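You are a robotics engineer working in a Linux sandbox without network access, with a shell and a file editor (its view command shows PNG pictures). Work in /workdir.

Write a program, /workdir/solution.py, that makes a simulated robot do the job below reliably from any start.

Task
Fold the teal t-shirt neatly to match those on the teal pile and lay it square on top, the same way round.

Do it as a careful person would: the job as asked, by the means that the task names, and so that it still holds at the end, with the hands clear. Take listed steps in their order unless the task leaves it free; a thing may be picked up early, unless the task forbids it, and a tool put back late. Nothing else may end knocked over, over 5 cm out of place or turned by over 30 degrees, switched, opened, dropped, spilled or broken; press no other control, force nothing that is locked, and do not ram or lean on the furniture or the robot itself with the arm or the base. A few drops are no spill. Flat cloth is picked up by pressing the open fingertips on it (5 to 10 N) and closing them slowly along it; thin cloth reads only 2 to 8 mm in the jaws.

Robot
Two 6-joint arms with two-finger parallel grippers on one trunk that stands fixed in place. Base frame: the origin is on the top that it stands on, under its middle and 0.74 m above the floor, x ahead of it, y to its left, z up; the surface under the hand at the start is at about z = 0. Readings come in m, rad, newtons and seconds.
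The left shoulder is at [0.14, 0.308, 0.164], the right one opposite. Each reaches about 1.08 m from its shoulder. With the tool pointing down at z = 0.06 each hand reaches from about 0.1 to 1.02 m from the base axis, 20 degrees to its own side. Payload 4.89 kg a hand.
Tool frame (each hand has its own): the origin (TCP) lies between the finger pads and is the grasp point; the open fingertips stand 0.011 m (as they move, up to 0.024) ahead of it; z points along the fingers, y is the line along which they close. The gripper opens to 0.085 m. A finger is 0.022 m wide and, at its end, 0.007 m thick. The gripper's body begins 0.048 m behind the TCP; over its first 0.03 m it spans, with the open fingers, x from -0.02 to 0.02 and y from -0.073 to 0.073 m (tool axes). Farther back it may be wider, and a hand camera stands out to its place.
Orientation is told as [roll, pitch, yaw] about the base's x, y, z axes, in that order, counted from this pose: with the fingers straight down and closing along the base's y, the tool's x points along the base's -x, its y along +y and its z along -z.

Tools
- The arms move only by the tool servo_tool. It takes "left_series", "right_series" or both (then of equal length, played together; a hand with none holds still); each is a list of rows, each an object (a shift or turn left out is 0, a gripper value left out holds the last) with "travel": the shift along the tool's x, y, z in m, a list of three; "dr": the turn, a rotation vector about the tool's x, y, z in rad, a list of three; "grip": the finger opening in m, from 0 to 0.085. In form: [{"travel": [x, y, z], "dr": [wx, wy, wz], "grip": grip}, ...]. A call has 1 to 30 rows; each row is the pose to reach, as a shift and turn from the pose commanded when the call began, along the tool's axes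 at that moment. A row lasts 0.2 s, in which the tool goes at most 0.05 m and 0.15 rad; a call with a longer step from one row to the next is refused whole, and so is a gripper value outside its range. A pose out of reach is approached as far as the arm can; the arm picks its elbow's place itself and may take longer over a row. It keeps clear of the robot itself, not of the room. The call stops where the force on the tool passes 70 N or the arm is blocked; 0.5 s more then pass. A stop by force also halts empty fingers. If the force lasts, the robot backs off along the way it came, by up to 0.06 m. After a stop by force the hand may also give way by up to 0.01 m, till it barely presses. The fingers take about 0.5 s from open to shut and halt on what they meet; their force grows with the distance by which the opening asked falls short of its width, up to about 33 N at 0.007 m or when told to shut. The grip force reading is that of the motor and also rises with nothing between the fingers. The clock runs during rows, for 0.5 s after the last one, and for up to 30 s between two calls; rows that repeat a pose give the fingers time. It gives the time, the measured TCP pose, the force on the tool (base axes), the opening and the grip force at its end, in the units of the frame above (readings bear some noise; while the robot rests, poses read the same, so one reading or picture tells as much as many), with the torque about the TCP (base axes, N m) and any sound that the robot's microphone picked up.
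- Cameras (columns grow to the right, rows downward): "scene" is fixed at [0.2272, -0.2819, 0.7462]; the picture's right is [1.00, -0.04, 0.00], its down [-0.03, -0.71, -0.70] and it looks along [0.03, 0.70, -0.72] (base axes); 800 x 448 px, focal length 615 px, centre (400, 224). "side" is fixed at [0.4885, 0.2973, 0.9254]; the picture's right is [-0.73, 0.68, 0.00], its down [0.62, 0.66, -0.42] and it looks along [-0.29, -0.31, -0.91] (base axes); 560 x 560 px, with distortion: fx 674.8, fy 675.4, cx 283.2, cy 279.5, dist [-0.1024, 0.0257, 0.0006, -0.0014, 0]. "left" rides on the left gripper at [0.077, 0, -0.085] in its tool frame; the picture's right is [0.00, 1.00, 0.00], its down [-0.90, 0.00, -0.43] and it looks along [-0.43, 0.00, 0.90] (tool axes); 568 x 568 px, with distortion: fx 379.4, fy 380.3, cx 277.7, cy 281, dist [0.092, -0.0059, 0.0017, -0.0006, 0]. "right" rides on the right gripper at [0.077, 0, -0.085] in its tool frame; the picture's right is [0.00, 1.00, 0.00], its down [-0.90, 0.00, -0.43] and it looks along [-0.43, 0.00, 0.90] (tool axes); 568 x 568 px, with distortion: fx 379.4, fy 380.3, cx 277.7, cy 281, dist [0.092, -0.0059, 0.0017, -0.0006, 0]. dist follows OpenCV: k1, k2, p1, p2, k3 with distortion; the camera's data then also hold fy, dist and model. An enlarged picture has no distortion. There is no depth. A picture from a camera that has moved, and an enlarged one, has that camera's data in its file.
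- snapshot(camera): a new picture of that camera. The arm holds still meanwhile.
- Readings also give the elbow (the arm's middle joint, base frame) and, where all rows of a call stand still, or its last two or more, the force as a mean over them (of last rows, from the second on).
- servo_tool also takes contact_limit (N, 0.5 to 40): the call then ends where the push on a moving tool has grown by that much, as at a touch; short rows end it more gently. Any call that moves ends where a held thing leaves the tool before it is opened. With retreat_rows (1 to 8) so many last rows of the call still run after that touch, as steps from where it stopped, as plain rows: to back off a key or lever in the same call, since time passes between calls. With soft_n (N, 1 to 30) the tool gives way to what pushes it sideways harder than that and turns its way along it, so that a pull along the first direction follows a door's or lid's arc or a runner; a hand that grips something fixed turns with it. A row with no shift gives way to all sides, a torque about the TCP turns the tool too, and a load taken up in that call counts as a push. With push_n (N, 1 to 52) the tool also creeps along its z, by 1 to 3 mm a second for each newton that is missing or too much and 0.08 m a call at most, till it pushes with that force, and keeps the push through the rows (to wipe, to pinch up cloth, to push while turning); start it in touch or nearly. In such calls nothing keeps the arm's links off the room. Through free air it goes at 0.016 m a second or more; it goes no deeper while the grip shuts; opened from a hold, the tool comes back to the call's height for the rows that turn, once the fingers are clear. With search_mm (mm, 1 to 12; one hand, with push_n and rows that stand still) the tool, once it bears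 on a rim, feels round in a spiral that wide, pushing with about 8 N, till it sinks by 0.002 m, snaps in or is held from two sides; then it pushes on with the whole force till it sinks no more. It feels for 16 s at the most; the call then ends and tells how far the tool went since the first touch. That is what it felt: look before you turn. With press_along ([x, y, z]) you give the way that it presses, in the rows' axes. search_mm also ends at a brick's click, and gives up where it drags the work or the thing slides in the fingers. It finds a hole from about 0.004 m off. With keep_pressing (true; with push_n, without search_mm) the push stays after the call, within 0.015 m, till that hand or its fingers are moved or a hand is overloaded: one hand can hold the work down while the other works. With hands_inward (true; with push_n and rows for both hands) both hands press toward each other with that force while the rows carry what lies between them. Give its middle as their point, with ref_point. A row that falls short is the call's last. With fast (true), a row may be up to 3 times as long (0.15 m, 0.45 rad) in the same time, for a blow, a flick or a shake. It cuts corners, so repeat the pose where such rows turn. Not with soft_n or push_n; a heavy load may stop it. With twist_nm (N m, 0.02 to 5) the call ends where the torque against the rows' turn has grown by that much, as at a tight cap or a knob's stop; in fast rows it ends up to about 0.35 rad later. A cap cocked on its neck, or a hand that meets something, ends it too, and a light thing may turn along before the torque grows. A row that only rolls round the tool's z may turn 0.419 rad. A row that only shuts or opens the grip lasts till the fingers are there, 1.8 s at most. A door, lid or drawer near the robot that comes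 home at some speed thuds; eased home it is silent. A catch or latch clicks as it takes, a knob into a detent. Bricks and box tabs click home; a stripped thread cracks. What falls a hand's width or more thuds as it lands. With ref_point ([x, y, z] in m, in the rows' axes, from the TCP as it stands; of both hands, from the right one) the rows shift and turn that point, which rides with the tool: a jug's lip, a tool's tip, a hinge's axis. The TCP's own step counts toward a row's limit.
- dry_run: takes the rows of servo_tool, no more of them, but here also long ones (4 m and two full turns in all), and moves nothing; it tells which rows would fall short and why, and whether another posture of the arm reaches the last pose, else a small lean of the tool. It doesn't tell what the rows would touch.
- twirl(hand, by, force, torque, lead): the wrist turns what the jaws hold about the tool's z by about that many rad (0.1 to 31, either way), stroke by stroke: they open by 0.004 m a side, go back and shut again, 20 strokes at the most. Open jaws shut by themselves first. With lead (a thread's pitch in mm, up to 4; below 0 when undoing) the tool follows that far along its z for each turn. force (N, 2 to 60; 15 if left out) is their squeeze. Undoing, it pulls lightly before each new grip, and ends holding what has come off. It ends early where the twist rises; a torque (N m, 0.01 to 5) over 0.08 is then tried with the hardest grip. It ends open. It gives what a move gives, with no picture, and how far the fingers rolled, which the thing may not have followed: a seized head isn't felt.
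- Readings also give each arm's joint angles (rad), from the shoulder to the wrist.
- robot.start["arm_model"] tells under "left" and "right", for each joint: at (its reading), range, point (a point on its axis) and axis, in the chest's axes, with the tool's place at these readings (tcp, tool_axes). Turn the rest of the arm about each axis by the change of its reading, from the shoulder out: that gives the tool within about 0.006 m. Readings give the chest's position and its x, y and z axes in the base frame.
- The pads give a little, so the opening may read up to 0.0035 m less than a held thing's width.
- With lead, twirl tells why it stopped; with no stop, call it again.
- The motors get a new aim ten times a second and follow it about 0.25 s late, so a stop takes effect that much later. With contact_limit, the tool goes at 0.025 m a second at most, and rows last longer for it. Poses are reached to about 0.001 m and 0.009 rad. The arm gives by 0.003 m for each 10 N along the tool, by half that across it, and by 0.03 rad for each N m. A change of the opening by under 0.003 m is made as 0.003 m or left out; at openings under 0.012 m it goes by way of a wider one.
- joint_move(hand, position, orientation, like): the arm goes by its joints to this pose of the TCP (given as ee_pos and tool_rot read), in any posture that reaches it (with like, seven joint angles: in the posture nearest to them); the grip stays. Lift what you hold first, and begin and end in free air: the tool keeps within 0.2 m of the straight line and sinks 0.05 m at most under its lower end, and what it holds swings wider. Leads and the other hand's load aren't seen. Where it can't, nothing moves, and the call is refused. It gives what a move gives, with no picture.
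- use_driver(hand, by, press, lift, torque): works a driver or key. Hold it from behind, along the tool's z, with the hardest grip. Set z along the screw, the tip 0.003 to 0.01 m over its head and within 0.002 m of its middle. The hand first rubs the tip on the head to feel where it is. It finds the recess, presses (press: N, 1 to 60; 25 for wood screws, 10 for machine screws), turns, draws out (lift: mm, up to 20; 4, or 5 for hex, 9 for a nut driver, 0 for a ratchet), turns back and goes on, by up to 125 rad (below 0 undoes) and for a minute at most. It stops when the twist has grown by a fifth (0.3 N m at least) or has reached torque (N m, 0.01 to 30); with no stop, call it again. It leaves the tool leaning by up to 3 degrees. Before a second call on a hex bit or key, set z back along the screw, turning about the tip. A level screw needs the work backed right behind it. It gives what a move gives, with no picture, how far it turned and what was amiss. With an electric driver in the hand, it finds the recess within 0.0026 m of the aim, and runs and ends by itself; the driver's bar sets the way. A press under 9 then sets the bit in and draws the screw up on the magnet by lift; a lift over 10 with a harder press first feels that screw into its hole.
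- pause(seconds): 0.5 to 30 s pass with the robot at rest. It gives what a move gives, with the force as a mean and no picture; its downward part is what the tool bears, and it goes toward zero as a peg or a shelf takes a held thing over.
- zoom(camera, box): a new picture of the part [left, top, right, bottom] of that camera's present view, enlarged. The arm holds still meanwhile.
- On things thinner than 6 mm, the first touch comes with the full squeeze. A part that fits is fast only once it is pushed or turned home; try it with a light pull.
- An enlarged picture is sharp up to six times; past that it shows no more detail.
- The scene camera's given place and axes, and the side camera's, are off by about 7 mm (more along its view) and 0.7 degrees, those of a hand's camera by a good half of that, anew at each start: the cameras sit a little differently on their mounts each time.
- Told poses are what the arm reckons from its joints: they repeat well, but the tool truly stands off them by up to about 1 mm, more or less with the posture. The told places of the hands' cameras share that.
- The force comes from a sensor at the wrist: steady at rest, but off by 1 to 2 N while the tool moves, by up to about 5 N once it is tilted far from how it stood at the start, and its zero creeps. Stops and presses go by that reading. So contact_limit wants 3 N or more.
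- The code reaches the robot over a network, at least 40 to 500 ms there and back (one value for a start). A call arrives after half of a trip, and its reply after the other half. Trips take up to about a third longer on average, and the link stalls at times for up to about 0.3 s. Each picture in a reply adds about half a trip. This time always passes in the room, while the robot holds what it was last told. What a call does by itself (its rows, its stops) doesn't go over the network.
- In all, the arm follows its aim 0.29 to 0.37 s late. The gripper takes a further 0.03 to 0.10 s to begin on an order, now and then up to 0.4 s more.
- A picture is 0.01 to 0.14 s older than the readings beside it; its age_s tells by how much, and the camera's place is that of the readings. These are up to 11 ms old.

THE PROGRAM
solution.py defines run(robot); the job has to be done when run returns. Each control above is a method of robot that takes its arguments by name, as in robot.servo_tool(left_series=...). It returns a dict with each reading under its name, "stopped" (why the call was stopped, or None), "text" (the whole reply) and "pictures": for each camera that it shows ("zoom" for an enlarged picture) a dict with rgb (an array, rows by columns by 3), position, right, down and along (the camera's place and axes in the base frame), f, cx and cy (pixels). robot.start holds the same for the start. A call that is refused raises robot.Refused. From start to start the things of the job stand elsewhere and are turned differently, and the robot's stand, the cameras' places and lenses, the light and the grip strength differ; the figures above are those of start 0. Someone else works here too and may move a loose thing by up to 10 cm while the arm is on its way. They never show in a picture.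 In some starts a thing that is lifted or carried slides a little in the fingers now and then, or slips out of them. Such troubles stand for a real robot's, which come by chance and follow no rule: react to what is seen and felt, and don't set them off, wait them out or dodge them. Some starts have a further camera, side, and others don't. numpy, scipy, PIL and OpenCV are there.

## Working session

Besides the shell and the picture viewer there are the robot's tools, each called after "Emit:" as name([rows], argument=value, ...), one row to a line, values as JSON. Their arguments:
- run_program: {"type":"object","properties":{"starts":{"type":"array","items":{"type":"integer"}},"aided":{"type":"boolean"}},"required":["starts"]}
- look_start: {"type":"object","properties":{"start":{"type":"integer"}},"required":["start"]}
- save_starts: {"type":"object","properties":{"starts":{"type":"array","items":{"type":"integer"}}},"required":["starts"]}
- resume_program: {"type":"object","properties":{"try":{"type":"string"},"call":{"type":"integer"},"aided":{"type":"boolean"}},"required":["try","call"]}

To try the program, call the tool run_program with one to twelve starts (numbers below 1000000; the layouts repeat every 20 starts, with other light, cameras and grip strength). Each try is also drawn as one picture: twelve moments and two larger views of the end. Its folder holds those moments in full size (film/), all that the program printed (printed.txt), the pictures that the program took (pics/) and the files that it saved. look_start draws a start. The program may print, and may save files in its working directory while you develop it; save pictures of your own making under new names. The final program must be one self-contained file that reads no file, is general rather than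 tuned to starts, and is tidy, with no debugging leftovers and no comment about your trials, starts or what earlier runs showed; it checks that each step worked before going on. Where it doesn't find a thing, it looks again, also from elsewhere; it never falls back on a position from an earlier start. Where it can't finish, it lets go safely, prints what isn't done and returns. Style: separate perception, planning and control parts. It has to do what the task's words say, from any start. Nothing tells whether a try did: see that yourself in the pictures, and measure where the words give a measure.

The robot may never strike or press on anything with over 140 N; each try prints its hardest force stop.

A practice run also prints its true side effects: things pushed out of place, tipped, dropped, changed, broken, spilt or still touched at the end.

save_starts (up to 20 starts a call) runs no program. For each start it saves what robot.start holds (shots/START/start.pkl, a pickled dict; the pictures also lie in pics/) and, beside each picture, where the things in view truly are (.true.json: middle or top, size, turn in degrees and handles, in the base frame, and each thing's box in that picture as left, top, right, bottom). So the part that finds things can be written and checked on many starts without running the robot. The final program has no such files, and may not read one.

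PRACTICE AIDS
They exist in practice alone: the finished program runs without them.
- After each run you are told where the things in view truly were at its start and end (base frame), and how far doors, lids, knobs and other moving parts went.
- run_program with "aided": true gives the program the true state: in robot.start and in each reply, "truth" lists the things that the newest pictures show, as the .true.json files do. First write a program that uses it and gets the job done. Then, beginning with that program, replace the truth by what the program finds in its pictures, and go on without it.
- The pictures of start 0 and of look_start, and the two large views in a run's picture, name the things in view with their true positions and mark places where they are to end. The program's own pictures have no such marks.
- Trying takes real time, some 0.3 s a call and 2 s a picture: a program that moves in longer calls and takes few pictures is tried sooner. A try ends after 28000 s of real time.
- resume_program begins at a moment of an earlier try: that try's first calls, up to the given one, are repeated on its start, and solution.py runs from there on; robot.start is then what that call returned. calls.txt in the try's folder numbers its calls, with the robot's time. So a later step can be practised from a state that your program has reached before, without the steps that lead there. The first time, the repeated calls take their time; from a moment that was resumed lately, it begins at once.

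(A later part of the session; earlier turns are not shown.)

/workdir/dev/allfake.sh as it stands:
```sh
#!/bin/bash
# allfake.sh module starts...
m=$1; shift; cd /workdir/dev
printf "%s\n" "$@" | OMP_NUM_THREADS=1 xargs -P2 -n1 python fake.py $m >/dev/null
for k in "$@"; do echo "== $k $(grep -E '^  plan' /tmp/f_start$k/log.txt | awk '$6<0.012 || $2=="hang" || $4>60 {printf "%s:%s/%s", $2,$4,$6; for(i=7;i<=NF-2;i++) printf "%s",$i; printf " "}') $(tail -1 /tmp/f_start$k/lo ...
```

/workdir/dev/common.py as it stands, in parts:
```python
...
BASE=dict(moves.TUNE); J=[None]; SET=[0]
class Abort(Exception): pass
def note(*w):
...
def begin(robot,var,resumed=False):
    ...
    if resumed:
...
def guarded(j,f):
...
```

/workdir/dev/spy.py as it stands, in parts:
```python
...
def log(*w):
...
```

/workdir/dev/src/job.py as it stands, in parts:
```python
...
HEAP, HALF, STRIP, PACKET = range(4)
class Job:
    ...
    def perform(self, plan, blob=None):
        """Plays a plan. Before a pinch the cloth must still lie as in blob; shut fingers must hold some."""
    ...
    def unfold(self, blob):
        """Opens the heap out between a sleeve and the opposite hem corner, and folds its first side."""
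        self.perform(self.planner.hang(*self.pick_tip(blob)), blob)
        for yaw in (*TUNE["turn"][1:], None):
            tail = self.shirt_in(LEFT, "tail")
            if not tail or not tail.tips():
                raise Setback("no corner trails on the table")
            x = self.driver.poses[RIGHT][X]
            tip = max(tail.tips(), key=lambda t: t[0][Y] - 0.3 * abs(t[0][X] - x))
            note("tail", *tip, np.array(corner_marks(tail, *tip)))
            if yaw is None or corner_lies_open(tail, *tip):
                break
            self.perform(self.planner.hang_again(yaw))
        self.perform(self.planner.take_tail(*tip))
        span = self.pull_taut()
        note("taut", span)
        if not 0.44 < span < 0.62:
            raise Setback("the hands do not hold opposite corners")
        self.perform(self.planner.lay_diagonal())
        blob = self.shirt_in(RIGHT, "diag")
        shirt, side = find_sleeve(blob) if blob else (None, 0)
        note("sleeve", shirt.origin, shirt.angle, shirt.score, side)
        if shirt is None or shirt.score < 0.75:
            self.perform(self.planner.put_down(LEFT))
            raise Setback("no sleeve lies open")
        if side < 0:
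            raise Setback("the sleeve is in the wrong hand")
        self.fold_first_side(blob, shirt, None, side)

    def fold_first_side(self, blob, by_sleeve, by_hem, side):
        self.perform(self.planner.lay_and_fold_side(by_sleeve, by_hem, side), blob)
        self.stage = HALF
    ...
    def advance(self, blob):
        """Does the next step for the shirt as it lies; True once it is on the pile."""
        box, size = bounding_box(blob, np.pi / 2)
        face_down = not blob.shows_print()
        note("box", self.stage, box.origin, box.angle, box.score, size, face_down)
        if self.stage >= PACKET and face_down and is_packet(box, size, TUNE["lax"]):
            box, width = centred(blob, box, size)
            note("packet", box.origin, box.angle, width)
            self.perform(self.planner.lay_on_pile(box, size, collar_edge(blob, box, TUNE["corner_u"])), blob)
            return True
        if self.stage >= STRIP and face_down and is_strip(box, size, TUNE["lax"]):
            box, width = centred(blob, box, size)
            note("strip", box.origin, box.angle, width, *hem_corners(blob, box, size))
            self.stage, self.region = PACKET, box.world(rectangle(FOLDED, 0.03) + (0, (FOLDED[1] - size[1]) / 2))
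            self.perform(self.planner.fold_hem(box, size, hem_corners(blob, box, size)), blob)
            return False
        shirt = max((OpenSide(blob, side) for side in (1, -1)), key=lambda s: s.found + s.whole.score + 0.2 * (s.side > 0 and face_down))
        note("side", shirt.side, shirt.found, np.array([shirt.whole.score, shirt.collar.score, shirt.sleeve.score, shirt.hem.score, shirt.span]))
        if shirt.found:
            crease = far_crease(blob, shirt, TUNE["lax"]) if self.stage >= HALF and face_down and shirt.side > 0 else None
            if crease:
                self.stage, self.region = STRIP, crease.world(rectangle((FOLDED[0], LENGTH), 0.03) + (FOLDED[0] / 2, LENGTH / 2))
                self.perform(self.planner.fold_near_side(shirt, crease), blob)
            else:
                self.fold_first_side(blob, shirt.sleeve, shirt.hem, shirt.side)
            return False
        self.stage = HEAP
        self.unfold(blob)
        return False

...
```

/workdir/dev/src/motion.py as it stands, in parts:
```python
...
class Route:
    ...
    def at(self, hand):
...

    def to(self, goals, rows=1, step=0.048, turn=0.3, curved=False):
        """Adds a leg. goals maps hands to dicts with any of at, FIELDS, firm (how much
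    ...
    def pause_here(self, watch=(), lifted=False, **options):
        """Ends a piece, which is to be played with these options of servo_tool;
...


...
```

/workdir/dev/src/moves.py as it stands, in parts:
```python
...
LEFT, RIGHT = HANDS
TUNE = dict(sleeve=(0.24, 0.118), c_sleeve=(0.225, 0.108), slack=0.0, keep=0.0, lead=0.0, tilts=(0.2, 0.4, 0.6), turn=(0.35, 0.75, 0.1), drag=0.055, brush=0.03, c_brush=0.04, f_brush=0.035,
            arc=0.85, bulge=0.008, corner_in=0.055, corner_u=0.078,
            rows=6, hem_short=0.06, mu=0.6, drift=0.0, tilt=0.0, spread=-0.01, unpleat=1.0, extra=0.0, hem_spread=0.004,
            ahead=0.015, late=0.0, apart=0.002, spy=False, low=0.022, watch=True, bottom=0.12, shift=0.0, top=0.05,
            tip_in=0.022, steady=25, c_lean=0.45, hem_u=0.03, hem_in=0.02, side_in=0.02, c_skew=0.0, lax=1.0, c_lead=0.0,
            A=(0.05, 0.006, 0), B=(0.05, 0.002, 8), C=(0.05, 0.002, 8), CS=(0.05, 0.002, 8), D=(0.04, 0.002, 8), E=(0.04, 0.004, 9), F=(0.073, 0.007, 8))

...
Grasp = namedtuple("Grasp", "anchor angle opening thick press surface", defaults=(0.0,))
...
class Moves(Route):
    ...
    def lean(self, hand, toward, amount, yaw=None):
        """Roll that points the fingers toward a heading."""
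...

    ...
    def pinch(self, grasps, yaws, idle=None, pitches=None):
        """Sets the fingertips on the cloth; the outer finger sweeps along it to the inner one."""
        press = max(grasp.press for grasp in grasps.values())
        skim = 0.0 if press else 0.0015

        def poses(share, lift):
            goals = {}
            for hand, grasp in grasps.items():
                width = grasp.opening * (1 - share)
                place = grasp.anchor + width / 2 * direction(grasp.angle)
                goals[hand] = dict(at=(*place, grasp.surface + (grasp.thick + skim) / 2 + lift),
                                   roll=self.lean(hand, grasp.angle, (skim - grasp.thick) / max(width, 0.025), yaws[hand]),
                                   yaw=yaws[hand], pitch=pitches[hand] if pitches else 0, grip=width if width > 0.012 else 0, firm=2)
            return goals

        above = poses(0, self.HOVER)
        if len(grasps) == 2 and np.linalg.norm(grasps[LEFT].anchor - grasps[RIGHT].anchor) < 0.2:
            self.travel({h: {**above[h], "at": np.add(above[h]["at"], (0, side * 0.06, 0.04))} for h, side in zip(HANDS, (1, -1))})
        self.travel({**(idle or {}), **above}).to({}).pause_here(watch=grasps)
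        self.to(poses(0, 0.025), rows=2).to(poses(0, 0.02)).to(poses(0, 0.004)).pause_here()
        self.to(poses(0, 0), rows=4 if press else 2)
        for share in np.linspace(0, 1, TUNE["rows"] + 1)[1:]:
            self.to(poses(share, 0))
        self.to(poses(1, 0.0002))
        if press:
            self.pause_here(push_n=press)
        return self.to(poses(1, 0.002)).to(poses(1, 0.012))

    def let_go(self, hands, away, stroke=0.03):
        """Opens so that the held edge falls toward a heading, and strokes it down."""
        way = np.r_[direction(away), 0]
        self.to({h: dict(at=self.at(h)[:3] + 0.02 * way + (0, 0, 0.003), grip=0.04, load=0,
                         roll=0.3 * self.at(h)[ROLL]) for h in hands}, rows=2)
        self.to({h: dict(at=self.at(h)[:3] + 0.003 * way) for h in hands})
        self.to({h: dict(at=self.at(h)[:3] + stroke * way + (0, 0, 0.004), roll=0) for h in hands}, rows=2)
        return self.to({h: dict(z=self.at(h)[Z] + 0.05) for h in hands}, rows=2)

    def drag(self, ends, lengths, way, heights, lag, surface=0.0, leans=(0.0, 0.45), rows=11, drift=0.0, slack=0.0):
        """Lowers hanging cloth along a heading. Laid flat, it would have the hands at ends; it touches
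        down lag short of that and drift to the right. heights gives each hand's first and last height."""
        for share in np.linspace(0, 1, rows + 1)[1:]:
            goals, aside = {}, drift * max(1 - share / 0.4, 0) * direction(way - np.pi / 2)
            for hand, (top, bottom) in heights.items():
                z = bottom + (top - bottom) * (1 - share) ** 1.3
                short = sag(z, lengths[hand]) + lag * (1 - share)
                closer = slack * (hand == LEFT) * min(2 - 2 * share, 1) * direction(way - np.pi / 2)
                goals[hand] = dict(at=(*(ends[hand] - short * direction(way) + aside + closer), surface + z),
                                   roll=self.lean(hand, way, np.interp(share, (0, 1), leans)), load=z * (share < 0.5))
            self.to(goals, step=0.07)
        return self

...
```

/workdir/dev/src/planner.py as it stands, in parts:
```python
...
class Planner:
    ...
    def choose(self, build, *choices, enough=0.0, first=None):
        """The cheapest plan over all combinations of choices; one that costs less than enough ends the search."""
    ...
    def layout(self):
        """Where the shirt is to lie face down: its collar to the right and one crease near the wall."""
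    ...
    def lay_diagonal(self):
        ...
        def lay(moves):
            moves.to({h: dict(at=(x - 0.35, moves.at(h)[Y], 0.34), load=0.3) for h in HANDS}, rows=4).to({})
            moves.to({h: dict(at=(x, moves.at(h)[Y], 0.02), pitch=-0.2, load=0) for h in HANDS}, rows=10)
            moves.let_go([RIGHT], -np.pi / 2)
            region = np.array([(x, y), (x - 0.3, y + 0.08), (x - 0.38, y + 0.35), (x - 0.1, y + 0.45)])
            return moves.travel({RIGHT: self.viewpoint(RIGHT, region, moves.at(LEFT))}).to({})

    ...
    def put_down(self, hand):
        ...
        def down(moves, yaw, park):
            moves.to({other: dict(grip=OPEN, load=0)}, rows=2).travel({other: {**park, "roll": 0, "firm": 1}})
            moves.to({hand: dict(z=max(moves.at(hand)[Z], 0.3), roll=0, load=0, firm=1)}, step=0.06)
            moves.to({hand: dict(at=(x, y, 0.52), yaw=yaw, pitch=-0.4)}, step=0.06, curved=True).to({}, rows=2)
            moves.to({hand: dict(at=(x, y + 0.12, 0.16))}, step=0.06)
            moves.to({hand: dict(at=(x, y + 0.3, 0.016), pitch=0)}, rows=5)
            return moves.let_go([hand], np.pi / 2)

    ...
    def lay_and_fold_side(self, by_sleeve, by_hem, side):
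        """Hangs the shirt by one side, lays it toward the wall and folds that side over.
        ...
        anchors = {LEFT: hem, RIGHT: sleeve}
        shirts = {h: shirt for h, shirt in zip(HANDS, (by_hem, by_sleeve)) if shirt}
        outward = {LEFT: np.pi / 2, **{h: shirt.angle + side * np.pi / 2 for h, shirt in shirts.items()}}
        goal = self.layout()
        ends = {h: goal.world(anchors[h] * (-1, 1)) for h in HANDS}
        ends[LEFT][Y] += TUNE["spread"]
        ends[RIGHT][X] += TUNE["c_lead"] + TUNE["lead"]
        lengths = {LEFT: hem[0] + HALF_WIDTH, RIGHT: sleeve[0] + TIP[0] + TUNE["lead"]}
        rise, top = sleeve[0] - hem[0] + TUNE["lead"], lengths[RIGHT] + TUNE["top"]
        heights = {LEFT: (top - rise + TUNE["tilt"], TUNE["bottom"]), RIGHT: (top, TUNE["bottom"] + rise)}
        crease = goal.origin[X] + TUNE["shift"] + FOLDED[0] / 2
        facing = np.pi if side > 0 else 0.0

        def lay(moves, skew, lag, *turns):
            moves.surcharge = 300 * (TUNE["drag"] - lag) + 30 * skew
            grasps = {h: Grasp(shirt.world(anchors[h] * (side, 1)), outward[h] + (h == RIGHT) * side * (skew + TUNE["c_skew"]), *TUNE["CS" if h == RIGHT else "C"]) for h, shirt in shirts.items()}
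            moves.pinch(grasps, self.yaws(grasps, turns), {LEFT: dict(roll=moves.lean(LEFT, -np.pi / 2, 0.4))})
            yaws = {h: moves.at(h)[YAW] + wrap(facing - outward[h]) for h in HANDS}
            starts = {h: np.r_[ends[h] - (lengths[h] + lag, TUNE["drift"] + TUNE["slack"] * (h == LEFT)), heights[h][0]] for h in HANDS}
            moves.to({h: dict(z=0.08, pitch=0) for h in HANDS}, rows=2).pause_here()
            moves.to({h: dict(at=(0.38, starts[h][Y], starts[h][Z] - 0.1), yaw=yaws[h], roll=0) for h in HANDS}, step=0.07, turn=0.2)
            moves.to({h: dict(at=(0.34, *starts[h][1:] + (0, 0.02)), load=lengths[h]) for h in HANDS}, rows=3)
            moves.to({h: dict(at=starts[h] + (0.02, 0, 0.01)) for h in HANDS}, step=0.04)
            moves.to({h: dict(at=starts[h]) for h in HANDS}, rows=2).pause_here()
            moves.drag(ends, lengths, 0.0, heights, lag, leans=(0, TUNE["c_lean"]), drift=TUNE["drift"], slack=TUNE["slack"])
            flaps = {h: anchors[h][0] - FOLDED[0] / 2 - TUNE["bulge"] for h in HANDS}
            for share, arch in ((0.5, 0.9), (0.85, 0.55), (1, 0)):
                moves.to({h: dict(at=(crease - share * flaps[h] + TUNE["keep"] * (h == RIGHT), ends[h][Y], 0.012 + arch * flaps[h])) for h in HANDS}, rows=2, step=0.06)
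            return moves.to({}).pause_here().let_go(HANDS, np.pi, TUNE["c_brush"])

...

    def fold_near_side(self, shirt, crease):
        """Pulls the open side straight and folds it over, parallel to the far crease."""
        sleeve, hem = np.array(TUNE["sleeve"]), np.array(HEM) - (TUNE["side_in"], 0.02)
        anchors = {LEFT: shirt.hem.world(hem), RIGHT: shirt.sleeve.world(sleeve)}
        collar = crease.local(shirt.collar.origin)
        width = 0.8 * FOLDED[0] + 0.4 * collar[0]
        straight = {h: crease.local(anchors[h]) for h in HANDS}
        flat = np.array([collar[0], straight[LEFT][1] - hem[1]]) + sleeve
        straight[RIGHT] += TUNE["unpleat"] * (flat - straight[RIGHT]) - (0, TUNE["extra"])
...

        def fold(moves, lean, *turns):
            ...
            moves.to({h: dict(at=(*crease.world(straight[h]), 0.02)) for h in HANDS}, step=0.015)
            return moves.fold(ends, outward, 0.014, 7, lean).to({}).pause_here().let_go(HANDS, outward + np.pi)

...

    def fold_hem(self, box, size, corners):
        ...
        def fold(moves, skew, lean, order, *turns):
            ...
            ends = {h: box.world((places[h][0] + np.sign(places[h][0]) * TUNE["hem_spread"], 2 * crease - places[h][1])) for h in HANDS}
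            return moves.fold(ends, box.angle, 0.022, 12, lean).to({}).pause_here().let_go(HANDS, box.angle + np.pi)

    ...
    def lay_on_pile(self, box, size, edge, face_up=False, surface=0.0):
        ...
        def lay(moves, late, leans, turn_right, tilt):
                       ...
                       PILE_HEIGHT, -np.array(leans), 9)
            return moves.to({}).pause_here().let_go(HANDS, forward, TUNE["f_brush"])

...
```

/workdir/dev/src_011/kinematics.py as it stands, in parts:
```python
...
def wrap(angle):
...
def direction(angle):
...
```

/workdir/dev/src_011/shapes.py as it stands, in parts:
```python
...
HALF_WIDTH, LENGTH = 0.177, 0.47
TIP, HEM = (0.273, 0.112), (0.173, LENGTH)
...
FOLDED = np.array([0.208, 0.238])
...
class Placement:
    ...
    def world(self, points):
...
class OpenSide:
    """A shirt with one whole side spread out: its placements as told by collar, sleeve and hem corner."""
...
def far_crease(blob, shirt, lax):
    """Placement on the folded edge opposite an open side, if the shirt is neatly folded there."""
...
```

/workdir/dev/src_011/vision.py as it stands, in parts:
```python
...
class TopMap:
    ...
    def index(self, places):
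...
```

View /workdir/dev/v.png

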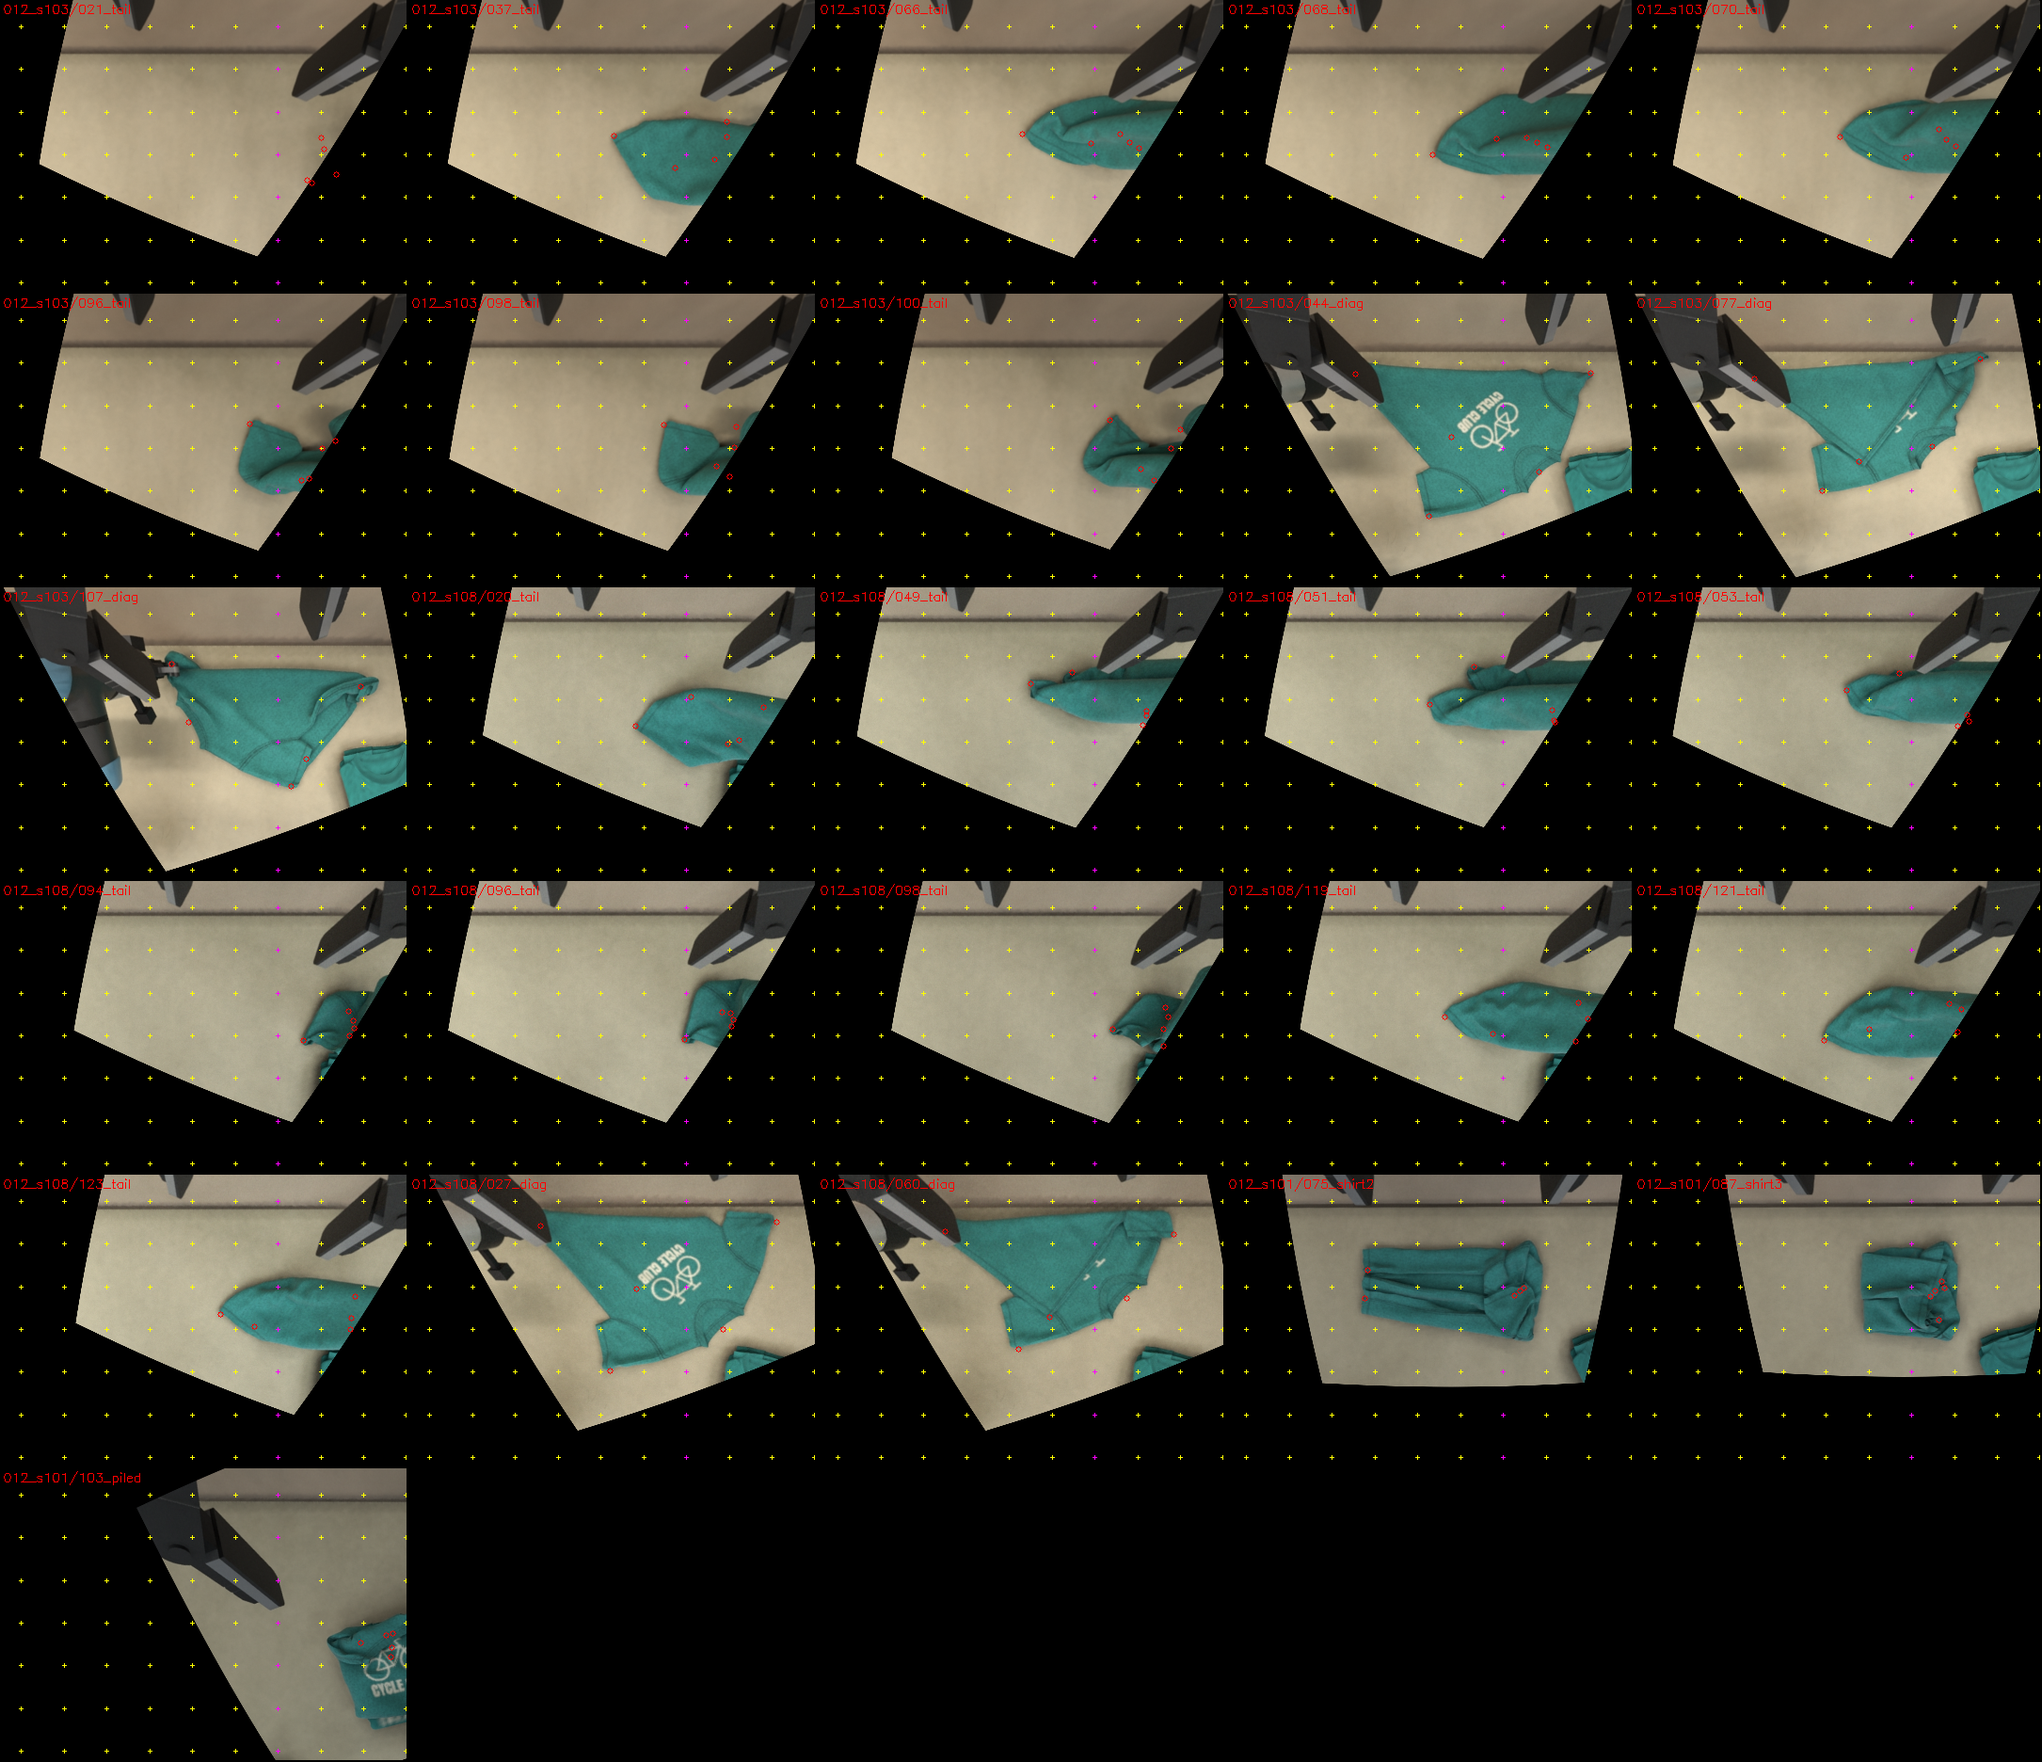

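```bash
cd /workdir; python - <<'EOF'
def sub(f,a,b,n=1):
    s=open(f).read(); assert s.count(a)>=1,(f,a); open(f,'w').write(s.replace(a,b,n))
f='dev/src/moves.py'; s=open(f).read()
a=s.index('    def let_go('); b=s.index('    def drag(')
s=s[:a]+'''    def let_go(self, headings, stroke=0.03):
        """Opens so that each hand's held edge falls toward its heading, and strokes it down."""
        ways = {h: np.r_[direction(away), 0] for h, away in headings.items()}
        self.to({h: dict(at=self.at(h)[:3] + 0.02 * way + (0, 0, 0.003), grip=0.04, load=0,
                         roll=(TUNE["r_keep"] if headings[h] == 0 else 0.3) * self.at(h)[ROLL]) for h, way in ways.items()}, rows=2)
        self.to({h: dict(at=self.at(h)[:3] + 0.003 * way) for h, way in ways.items()})
        self.to({h: dict(at=self.at(h)[:3] + (stroke * way + (0, 0, 0.004) if headings[h] else TUNE["r_stroke"] * way), roll=0 if headings[h] else self.at(h)[ROLL]) for h, way in ways.items()}, rows=2)
        return self.to({h: dict(z=self.at(h)[Z] + 0.05) for h in ways}, rows=2)

'''+s[b:]
s=s.replace('slack=0.0, keep','mode="sleeve", both=False, slant=0.0, r_keep=1.0, r_stroke=0.005, r_u=0.108, r_d=0.04, R=(0.04, 0.0, 8), r_low=0.014, slack=0.0, keep')
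s=s.replace('C=(0.05, 0.002, 8)','C=(0.05, 0.004, 0)').replace('D=(0.04, 0.002, 8)','D=(0.04, 0.004, 0)')
s=s.replace('''        press = max(grasp.press for grasp in grasps.values())
        skim = 0.0 if press else 0.0015
''','''        press = max(grasp.press for grasp in grasps.values())
        skim = 0.0 if press else 0.0015
''')
open(f,'w').write(s)
f='dev/src/planner.py'
sub(f,'moves.let_go([RIGHT], -np.pi / 2)','moves.let_go({RIGHT: -np.pi / 2})')
sub(f,'moves.let_go([hand], np.pi / 2)','moves.let_go({hand: np.pi / 2})')
sub(f,'let_go(HANDS, np.pi, TUNE["c_brush"])','let_go(dict.fromkeys(HANDS, np.pi), TUNE["c_brush"])')
sub(f,'let_go(HANDS, outward + np.pi)','let_go(dict.fromkeys(HANDS, outward + np.pi))')
sub(f,'let_go(HANDS, box.angle + np.pi)','let_go(dict.fromkeys(HANDS, box.angle + np.pi))')
sub(f,'let_go(HANDS, forward, TUNE["f_brush"])','let_go(dict.fromkeys(HANDS, forward + 1e-9), TUNE["f_brush"])')
sub(f,'''    def fold_near_side(self''','''    def lay_by_crease(self, by_shoulder, by_hem, side):
        """Hangs the shirt by the shoulder, at the crease to be, and by the hem corner, and lays it toward the wall.
        by_hem is None where the left hand already holds the hem corner."""
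        anchors = {RIGHT: np.array([TUNE["r_u"] - TUNE["R"][0] / 2, TUNE["r_d"]]),
                   LEFT: np.array(HEM) - ((0.03, 0.02) if by_hem else (0.021, 0.021))}
        both = TUNE["both"] and by_hem is not None
        if both:
            anchors[LEFT] = np.array([anchors[RIGHT][0], LENGTH - 0.014])
        shirts = {h: shirt for h, shirt in zip(HANDS, (by_hem, by_shoulder)) if shirt}
        outward = {LEFT: np.pi / 2, **{h: shirt.angle + side * np.pi / 2 for h, shirt in shirts.items()}}
        goal = self.layout()
        ends = {h: goal.world(anchors[h] * (-1, 1)) for h in HANDS}
        ends[LEFT][Y] += TUNE["spread"]
        lengths = {LEFT: anchors[LEFT][0] + HALF_WIDTH, RIGHT: anchors[RIGHT][0] + TIP[0]}
        rise, top = anchors[LEFT][0] - anchors[RIGHT][0], lengths[RIGHT] + TUNE["top"]
        heights = {LEFT: (top + rise + TUNE["tilt"], 0.04 + rise), RIGHT: (top, 0.04)}
        crease = goal.origin[X] + FOLDED[0] / 2
        facing = np.pi if side > 0 else 0.0

        def lay(moves, lag, lean, *turns):
            moves.surcharge = 300 * (TUNE["drag"] - lag) + 40 * lean
            grasps = {h: Grasp(shirt.world(anchors[h] * (side, 1)), outward[h], *TUNE["R" if h == RIGHT or both else "C"]) for h, shirt in shirts.items()}
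            yaws = self.yaws(grasps, turns)
            if LEFT in grasps and not both:
                moves.pinch({LEFT: grasps.pop(LEFT)}, yaws)
            moves.pinch(grasps, yaws, {LEFT: dict(roll=moves.lean(LEFT, -np.pi / 2, 0.4))} if by_hem is None else None)
            yaws = {h: moves.at(h)[YAW] + wrap(facing - outward[h]) for h in HANDS}
            starts = {h: np.r_[ends[h] - (lengths[h] + lag, 0), heights[h][0]] for h in HANDS}
            starts[LEFT][X] = starts[RIGHT][X] + 0.02
            moves.to({h: dict(z=0.08, pitch=0) for h in HANDS}, rows=2).pause_here()
            moves.to({h: dict(at=(0.38, starts[h][Y], starts[h][Z] - 0.1), yaw=yaws[h], roll=0) for h in HANDS}, step=0.07, turn=0.2)
            moves.to({h: dict(at=(0.34, *starts[h][1:] + (0, 0.02)), load=lengths[h]) for h in HANDS}, rows=3)
            moves.to({h: dict(at=starts[h] + (0.02, 0, 0.01)) for h in HANDS}, step=0.04)
            moves.to({h: dict(at=starts[h]) for h in HANDS}, rows=2).pause_here()
            moves.drag(ends, lengths, 0.0, heights, lag, leans=(0, lean))
            flap = anchors[LEFT][0] - FOLDED[0] / 2 - TUNE["bulge"]
            for share, arch in ((0.5, 0.9), (0.85, 0.55), (1, 0)):
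                down = {h: dict(at=(*ends[h] - (0.006, 0), TUNE["r_low"])) for h in HANDS}
                if not both:
                    down[LEFT] = dict(at=(crease - share * flap, ends[LEFT][Y], 0.012 + arch * flap), roll=moves.lean(LEFT, 0, 0.45))
                moves.to(down, rows=2 - both, step=0.06)
            return moves.to({}).pause_here().let_go({LEFT: 0 if both else np.pi, RIGHT: 0}, TUNE["c_brush"])

        return self.choose(lay, (TUNE["drag"], 0.035, 0.015), (0.1, 0.3), *[(0, 1)] * len(shirts), enough=30)

    def fold_near_side(self''')
# slant for the sleeve hold
sub(f,'''        rise, top = sleeve[0] - hem[0] + TUNE["lead"], lengths[RIGHT] + TUNE["top"]''','''        slant = TUNE["slant"]
        rise, top = (ends[RIGHT] - ends[LEFT]) @ direction(slant), lengths[RIGHT] + TUNE["top"]''')
sub(f,'''np.r_[ends[h] - (lengths[h] + lag, TUNE["drift"] + TUNE["slack"] * (h == LEFT)), heights[h][0]] for h in HANDS}''','''np.r_[ends[h] - (lengths[h] + lag) * direction(slant), heights[h][0]] for h in HANDS}''')
sub(f,'moves.drag(ends, lengths, 0.0, heights, lag, leans=(0, TUNE["c_lean"])','moves.drag(ends, lengths, slant, heights, lag, leans=(0, TUNE["c_lean"])')
sub(f,'''            moves.pinch(grasps, self.yaws(grasps, turns), {LEFT: dict(roll=moves.lean(LEFT, -np.pi / 2, 0.4))})
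            yaws = {h: moves.at(h)[YAW] + wrap(facing - outward[h]) for h in HANDS}''','''            grasps = {h: g._replace(press=0, thick=0.004) if by_hem else g for h, g in grasps.items()}
            moves.pinch(grasps, self.yaws(grasps, turns), {LEFT: dict(roll=moves.lean(LEFT, -np.pi / 2, 0.4))})
            yaws = {h: moves.at(h)[YAW] + wrap(facing + slant - outward[h]) for h in HANDS}''')
f='dev/src/job.py'
sub(f,'''        self.fold_first_side(blob, shirt, None, side)

    def fold_first_side(self, blob, by_sleeve, by_hem, side):
        self.perform(self.planner.lay_and_fold_side(by_sleeve, by_hem, side), blob)''','''        self.fold_first_side(blob, shirt, None, side, shirt)

    def fold_first_side(self, blob, by_sleeve, by_hem, side, by_collar):
        if TUNE["mode"] == "sleeve":
            self.perform(self.planner.lay_and_fold_side(by_sleeve, by_hem, side), blob)
        else:
            self.perform(self.planner.lay_by_crease(by_collar, by_hem, side), blob)''')
sub(f,'self.fold_first_side(blob, shirt.sleeve, shirt.hem, shirt.side)','self.fold_first_side(blob, shirt.sleeve, shirt.hem, shirt.side, shirt.collar)')
EOF
cat > dev/exp10.py <<'EOF'
from common import *
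S=lambda **k:{'mode':'sleeve',**k}
C=lambda **k:{'mode':'crease','spread':-0.004,**k}
V={1:[C(),C(),C(both=True)],
   2:[C(spread=0.002),C(both=True,spread=0.002),C(spread=0.002)],
   3:[C(R=(0.05,0.0,8),r_u=0.11),C(spread=-0.01),C()],
   5:[C(spread=-0.01),C(both=True),C(spread=-0.01)],
   7:[C(r_d=0.034),C(r_d=0.034),C(r_d=0.05)],
   8:[C(R=(0.03,0.0,8)),C(R=(0.03,0.0,8),both=True),C(R=(0.03,0.0,8))],
   10:[C(r_d=0.05),C(r_stroke=0.015),C(r_stroke=0.015)],
   15:[C(R=(0.04,0.0,12),r_low=0.02),C(r_low=0.02),C(both=True,r_low=0.02)],
   16:[C(R=(0.04,0.0,5),r_stroke=0.015),C(tilt=-0.02),C(tilt=0.02)],
   0:[S(slant=0.1,spread=-0.004),S(slant=0.2,spread=-0.004),S(slant=0.15,spread=-0.004,c_lead=0.01)],
   9:[S(slant=0.2,spread=-0.004),S(slant=0.1,spread=-0.004),S(slant=0.15,spread=-0.01)],
   12:[S(slant=0.15,spread=-0.004,c_lead=0.01),S(slant=0.15,spread=0.0),S(slant=0.1,spread=-0.004)]}
def run(robot):
    base={'setbacks':0,'tmax':225,'lax':1.6}
    j,s=begin(robot,lambda k:base)
    n=[0]; first=j.fold_first_side; adv=j.advance; unf=j.unfold; u=[0]
    def fold(*a):
        if n[0]>2: raise Abort('enough lays')
        v=V[s.k%20][n[0]]; moves.TUNE.update(BASE); moves.TUNE.update({**base,**v}); log('VARIANT',n[0],v); n[0]+=1
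        if getattr(robot,'fake',None) is True: moves.TUNE['watch']=False
        first(*a)
    def unfold(blob):
        u[0]+=1
        if n[0] or u[0]>2: raise Abort('no second unfolding')
        unf(blob)
    def advance(blob):
        if j.stage==HALF and n[0]<3:
            shirt=OpenSide(blob,1); note('side',shirt.found,np.array([shirt.whole.score,shirt.collar.score,shirt.sleeve.score,shirt.hem.score,shirt.span]))
            far_crease(blob,shirt,1)
            if shirt.found:
                fold(blob,shirt.sleeve,shirt.hem,1,shirt.collar); return False
        return adv(blob)
    j.fold_first_side=fold; j.advance=advance; j.unfold=unfold
    guarded(j,j.work)
EOF
sed -i 's/exp9/exp10/' solution.py; WHY=3 dev/allfake.sh exp10 1 2 3 5 7 8 10 15 16 0 9 12 2>&1 | cut -c1-250; grep -A1 VARIANT /tmp/f_start{3,10,1}/log.txt | grep plan
```

```text
numpy/_core/fromnumeric.py:3860: RuntimeWarning: Mean of empty slice.
  return _methods._mean(a, axis=axis, dtype=dtype,
numpy/_core/_methods.py:144: RuntimeWarning: invalid value encountered in scalar divide
  ret = ret.dtype.type(ret / rcount)
== 1 hang:33/0.014[0.2,1.393]  DONE True
== 2 hang:30/0.029[0.2,1.52]  DONE True
== 3 hang:86/0.013[0.28,1.153] lay:67/0.019[0.055,0.3,1,0] lay:67/0.019[0.055,0.3,1,0] fold:97/0.010[0.8,0.45,-1,0,0]  DONE True
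== 5 hang:29/0.022[0.28,1.313] fold:89/0.014[0.8,0.45,-1,0,0] lay:75/0.015[0.0,(0.4,0.45),1,0.6]  DONE True
== 7 hang:30/0.042[0.2,1.296]  DONE True
== 8 hang:47/0.018[0.2,2.023]  DONE True
== 10 hang:35/0.022[0.28,1.744] lay:100/0.011[0.055,0.3,1,0] look:6/0.011[] lay:100/0.011[0.055,0.3,1,0] look:6/0.011[] fold:61/0.006[0.25,1,0] fold:180/0.005[0.8,0.45,-1,0,0]  DONE True
== 15 hang:31/0.024[0.28,-1.249]  DONE True
== 16 hang:56/0.009[0.28,1.218] lay:46/0.011[0.055,0.3,0] look:6/0.011[] lay:63/0.021[0.055,0.3,1,0] lay:63/0.021[0.055,0.3,1,0] fold:91/0.013[0.8,0.45,-1,0,0]  DONE True
== 0 hang:38/0.023[0.2,1.917] lay:38/0.001[0,0.055,0] lay:75/-0.001[0.5,0.055,1,0] lay:53/-0.001[0,0.055,1,0]  DONE True
why right 57-57/72 [0.66, 0.01, 0.18, -0.45, 0.4, 1.67, 0.0] room 0.001 slack 0.60 wall 0.001 between 0.094 (10,10) [0.62, 0.58, 1.41, 2.23, 2.12, -1.21]
why right 52-52/68 [0.66, 0.01, 0.15, -0.39, 1.1, 2.27, 0.0] room -0.001 slack 0.31 wall -0.001 between 0.109 (7,10) [0.71, 0.78, 1.58, 3.1, 2.54, -2.21]
why right 52-52/68 [0.66, 0.02, 0.18, -0.45, 0.8, 1.72, 0.0] room -0.001 slack 0.38 wall -0.001 between 0.066 (7,10) [0.7, 0.71, 1.28, 2.04, 2.46, -1.24]
== 9 hang:30/0.023[0.2,1.418]  DONE True
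== 12 hang:27/0.023[0.28,1.119] lay:67/-0.000[0.5,0.055,0] lay:50/0.000[0,0.055,1,1] lay:39/0.005[0,0.055,1,1] fold:91/0.016[0.8,0.45,-1,0,0]  DONE True
why right 58-58/74 [0.62, -0.01, 0.17, -0.39, 1.0, 2.22, 0.0] room -0.000 slack 0.35 wall -0.000 between 0.100 (10,10) [0.72, 0.61, 1.73, 2.93, 2.5, -2.02]
why right 53-53/69 [0.62, -0.01, 0.17, 0.45, -0.7, -1.42, 0.0] room 0.000 slack 0.44 wall 0.000 between 0.087 (7,10) [0.7, 0.58, 1.51, 2.18, 2.38, 1.91]
/tmp/f_start3/log.txt-  plan lay cost 38 margin 0.024 [0.055, 0.3, 0] cpu 6.6
/tmp/f_start3/log.txt-  plan lay cost 67 margin 0.019 [0.055, 0.3, 1, 0] cpu 11.2
/tmp/f_start3/log.txt-  plan lay cost 67 margin 0.019 [0.055, 0.3, 1, 0] cpu 15.8
/tmp/f_start10/log.txt-  plan lay cost 42 margin 0.021 [0.055, 0.3, 0] cpu 7.3
/tmp/f_start10/log.txt-  plan lay cost 100 margin 0.011 [0.055, 0.3, 1, 0] cpu 12.3
/tmp/f_start10/log.txt-  plan lay cost 100 margin 0.011 [0.055, 0.3, 1, 0] cpu 17.2
/tmp/f_start1/log.txt-  plan lay cost 37 margin 0.020 [0.055, 0.3, 0] cpu 6.4
/tmp/f_start1/log.txt-  plan lay cost 46 margin 0.019 [0.055, 0.3, 1, 0] cpu 11.1
/tmp/f_start1/log.txt-  plan lay cost 36 margin 0.021 [0.055, 0.3, 0, 0] cpu 14.6
```

```bash
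cd /workdir; python - <<'EOF'
f='dev/src/planner.py'; s=open(f).read()
a='{LEFT: (top - rise + TUNE["tilt"], TUNE["bottom"]), RIGHT: (top, TUNE["bottom"] + rise)}'
assert a in s
open(f,'w').write(s.replace(a,'{LEFT: (top - rise + TUNE["tilt"], 0.195 - rise), RIGHT: (top, 0.195)}'))
EOF
WHY=2 dev/allfake.sh exp10 0 12 2>&1 | cut -c1-250
```

```text
== 0 hang:38/0.023[0.2,1.917]  DONE True
== 12 hang:27/0.023[0.28,1.119] fold:91/0.016[0.8,0.45,-1,0,0]  DONE True
```

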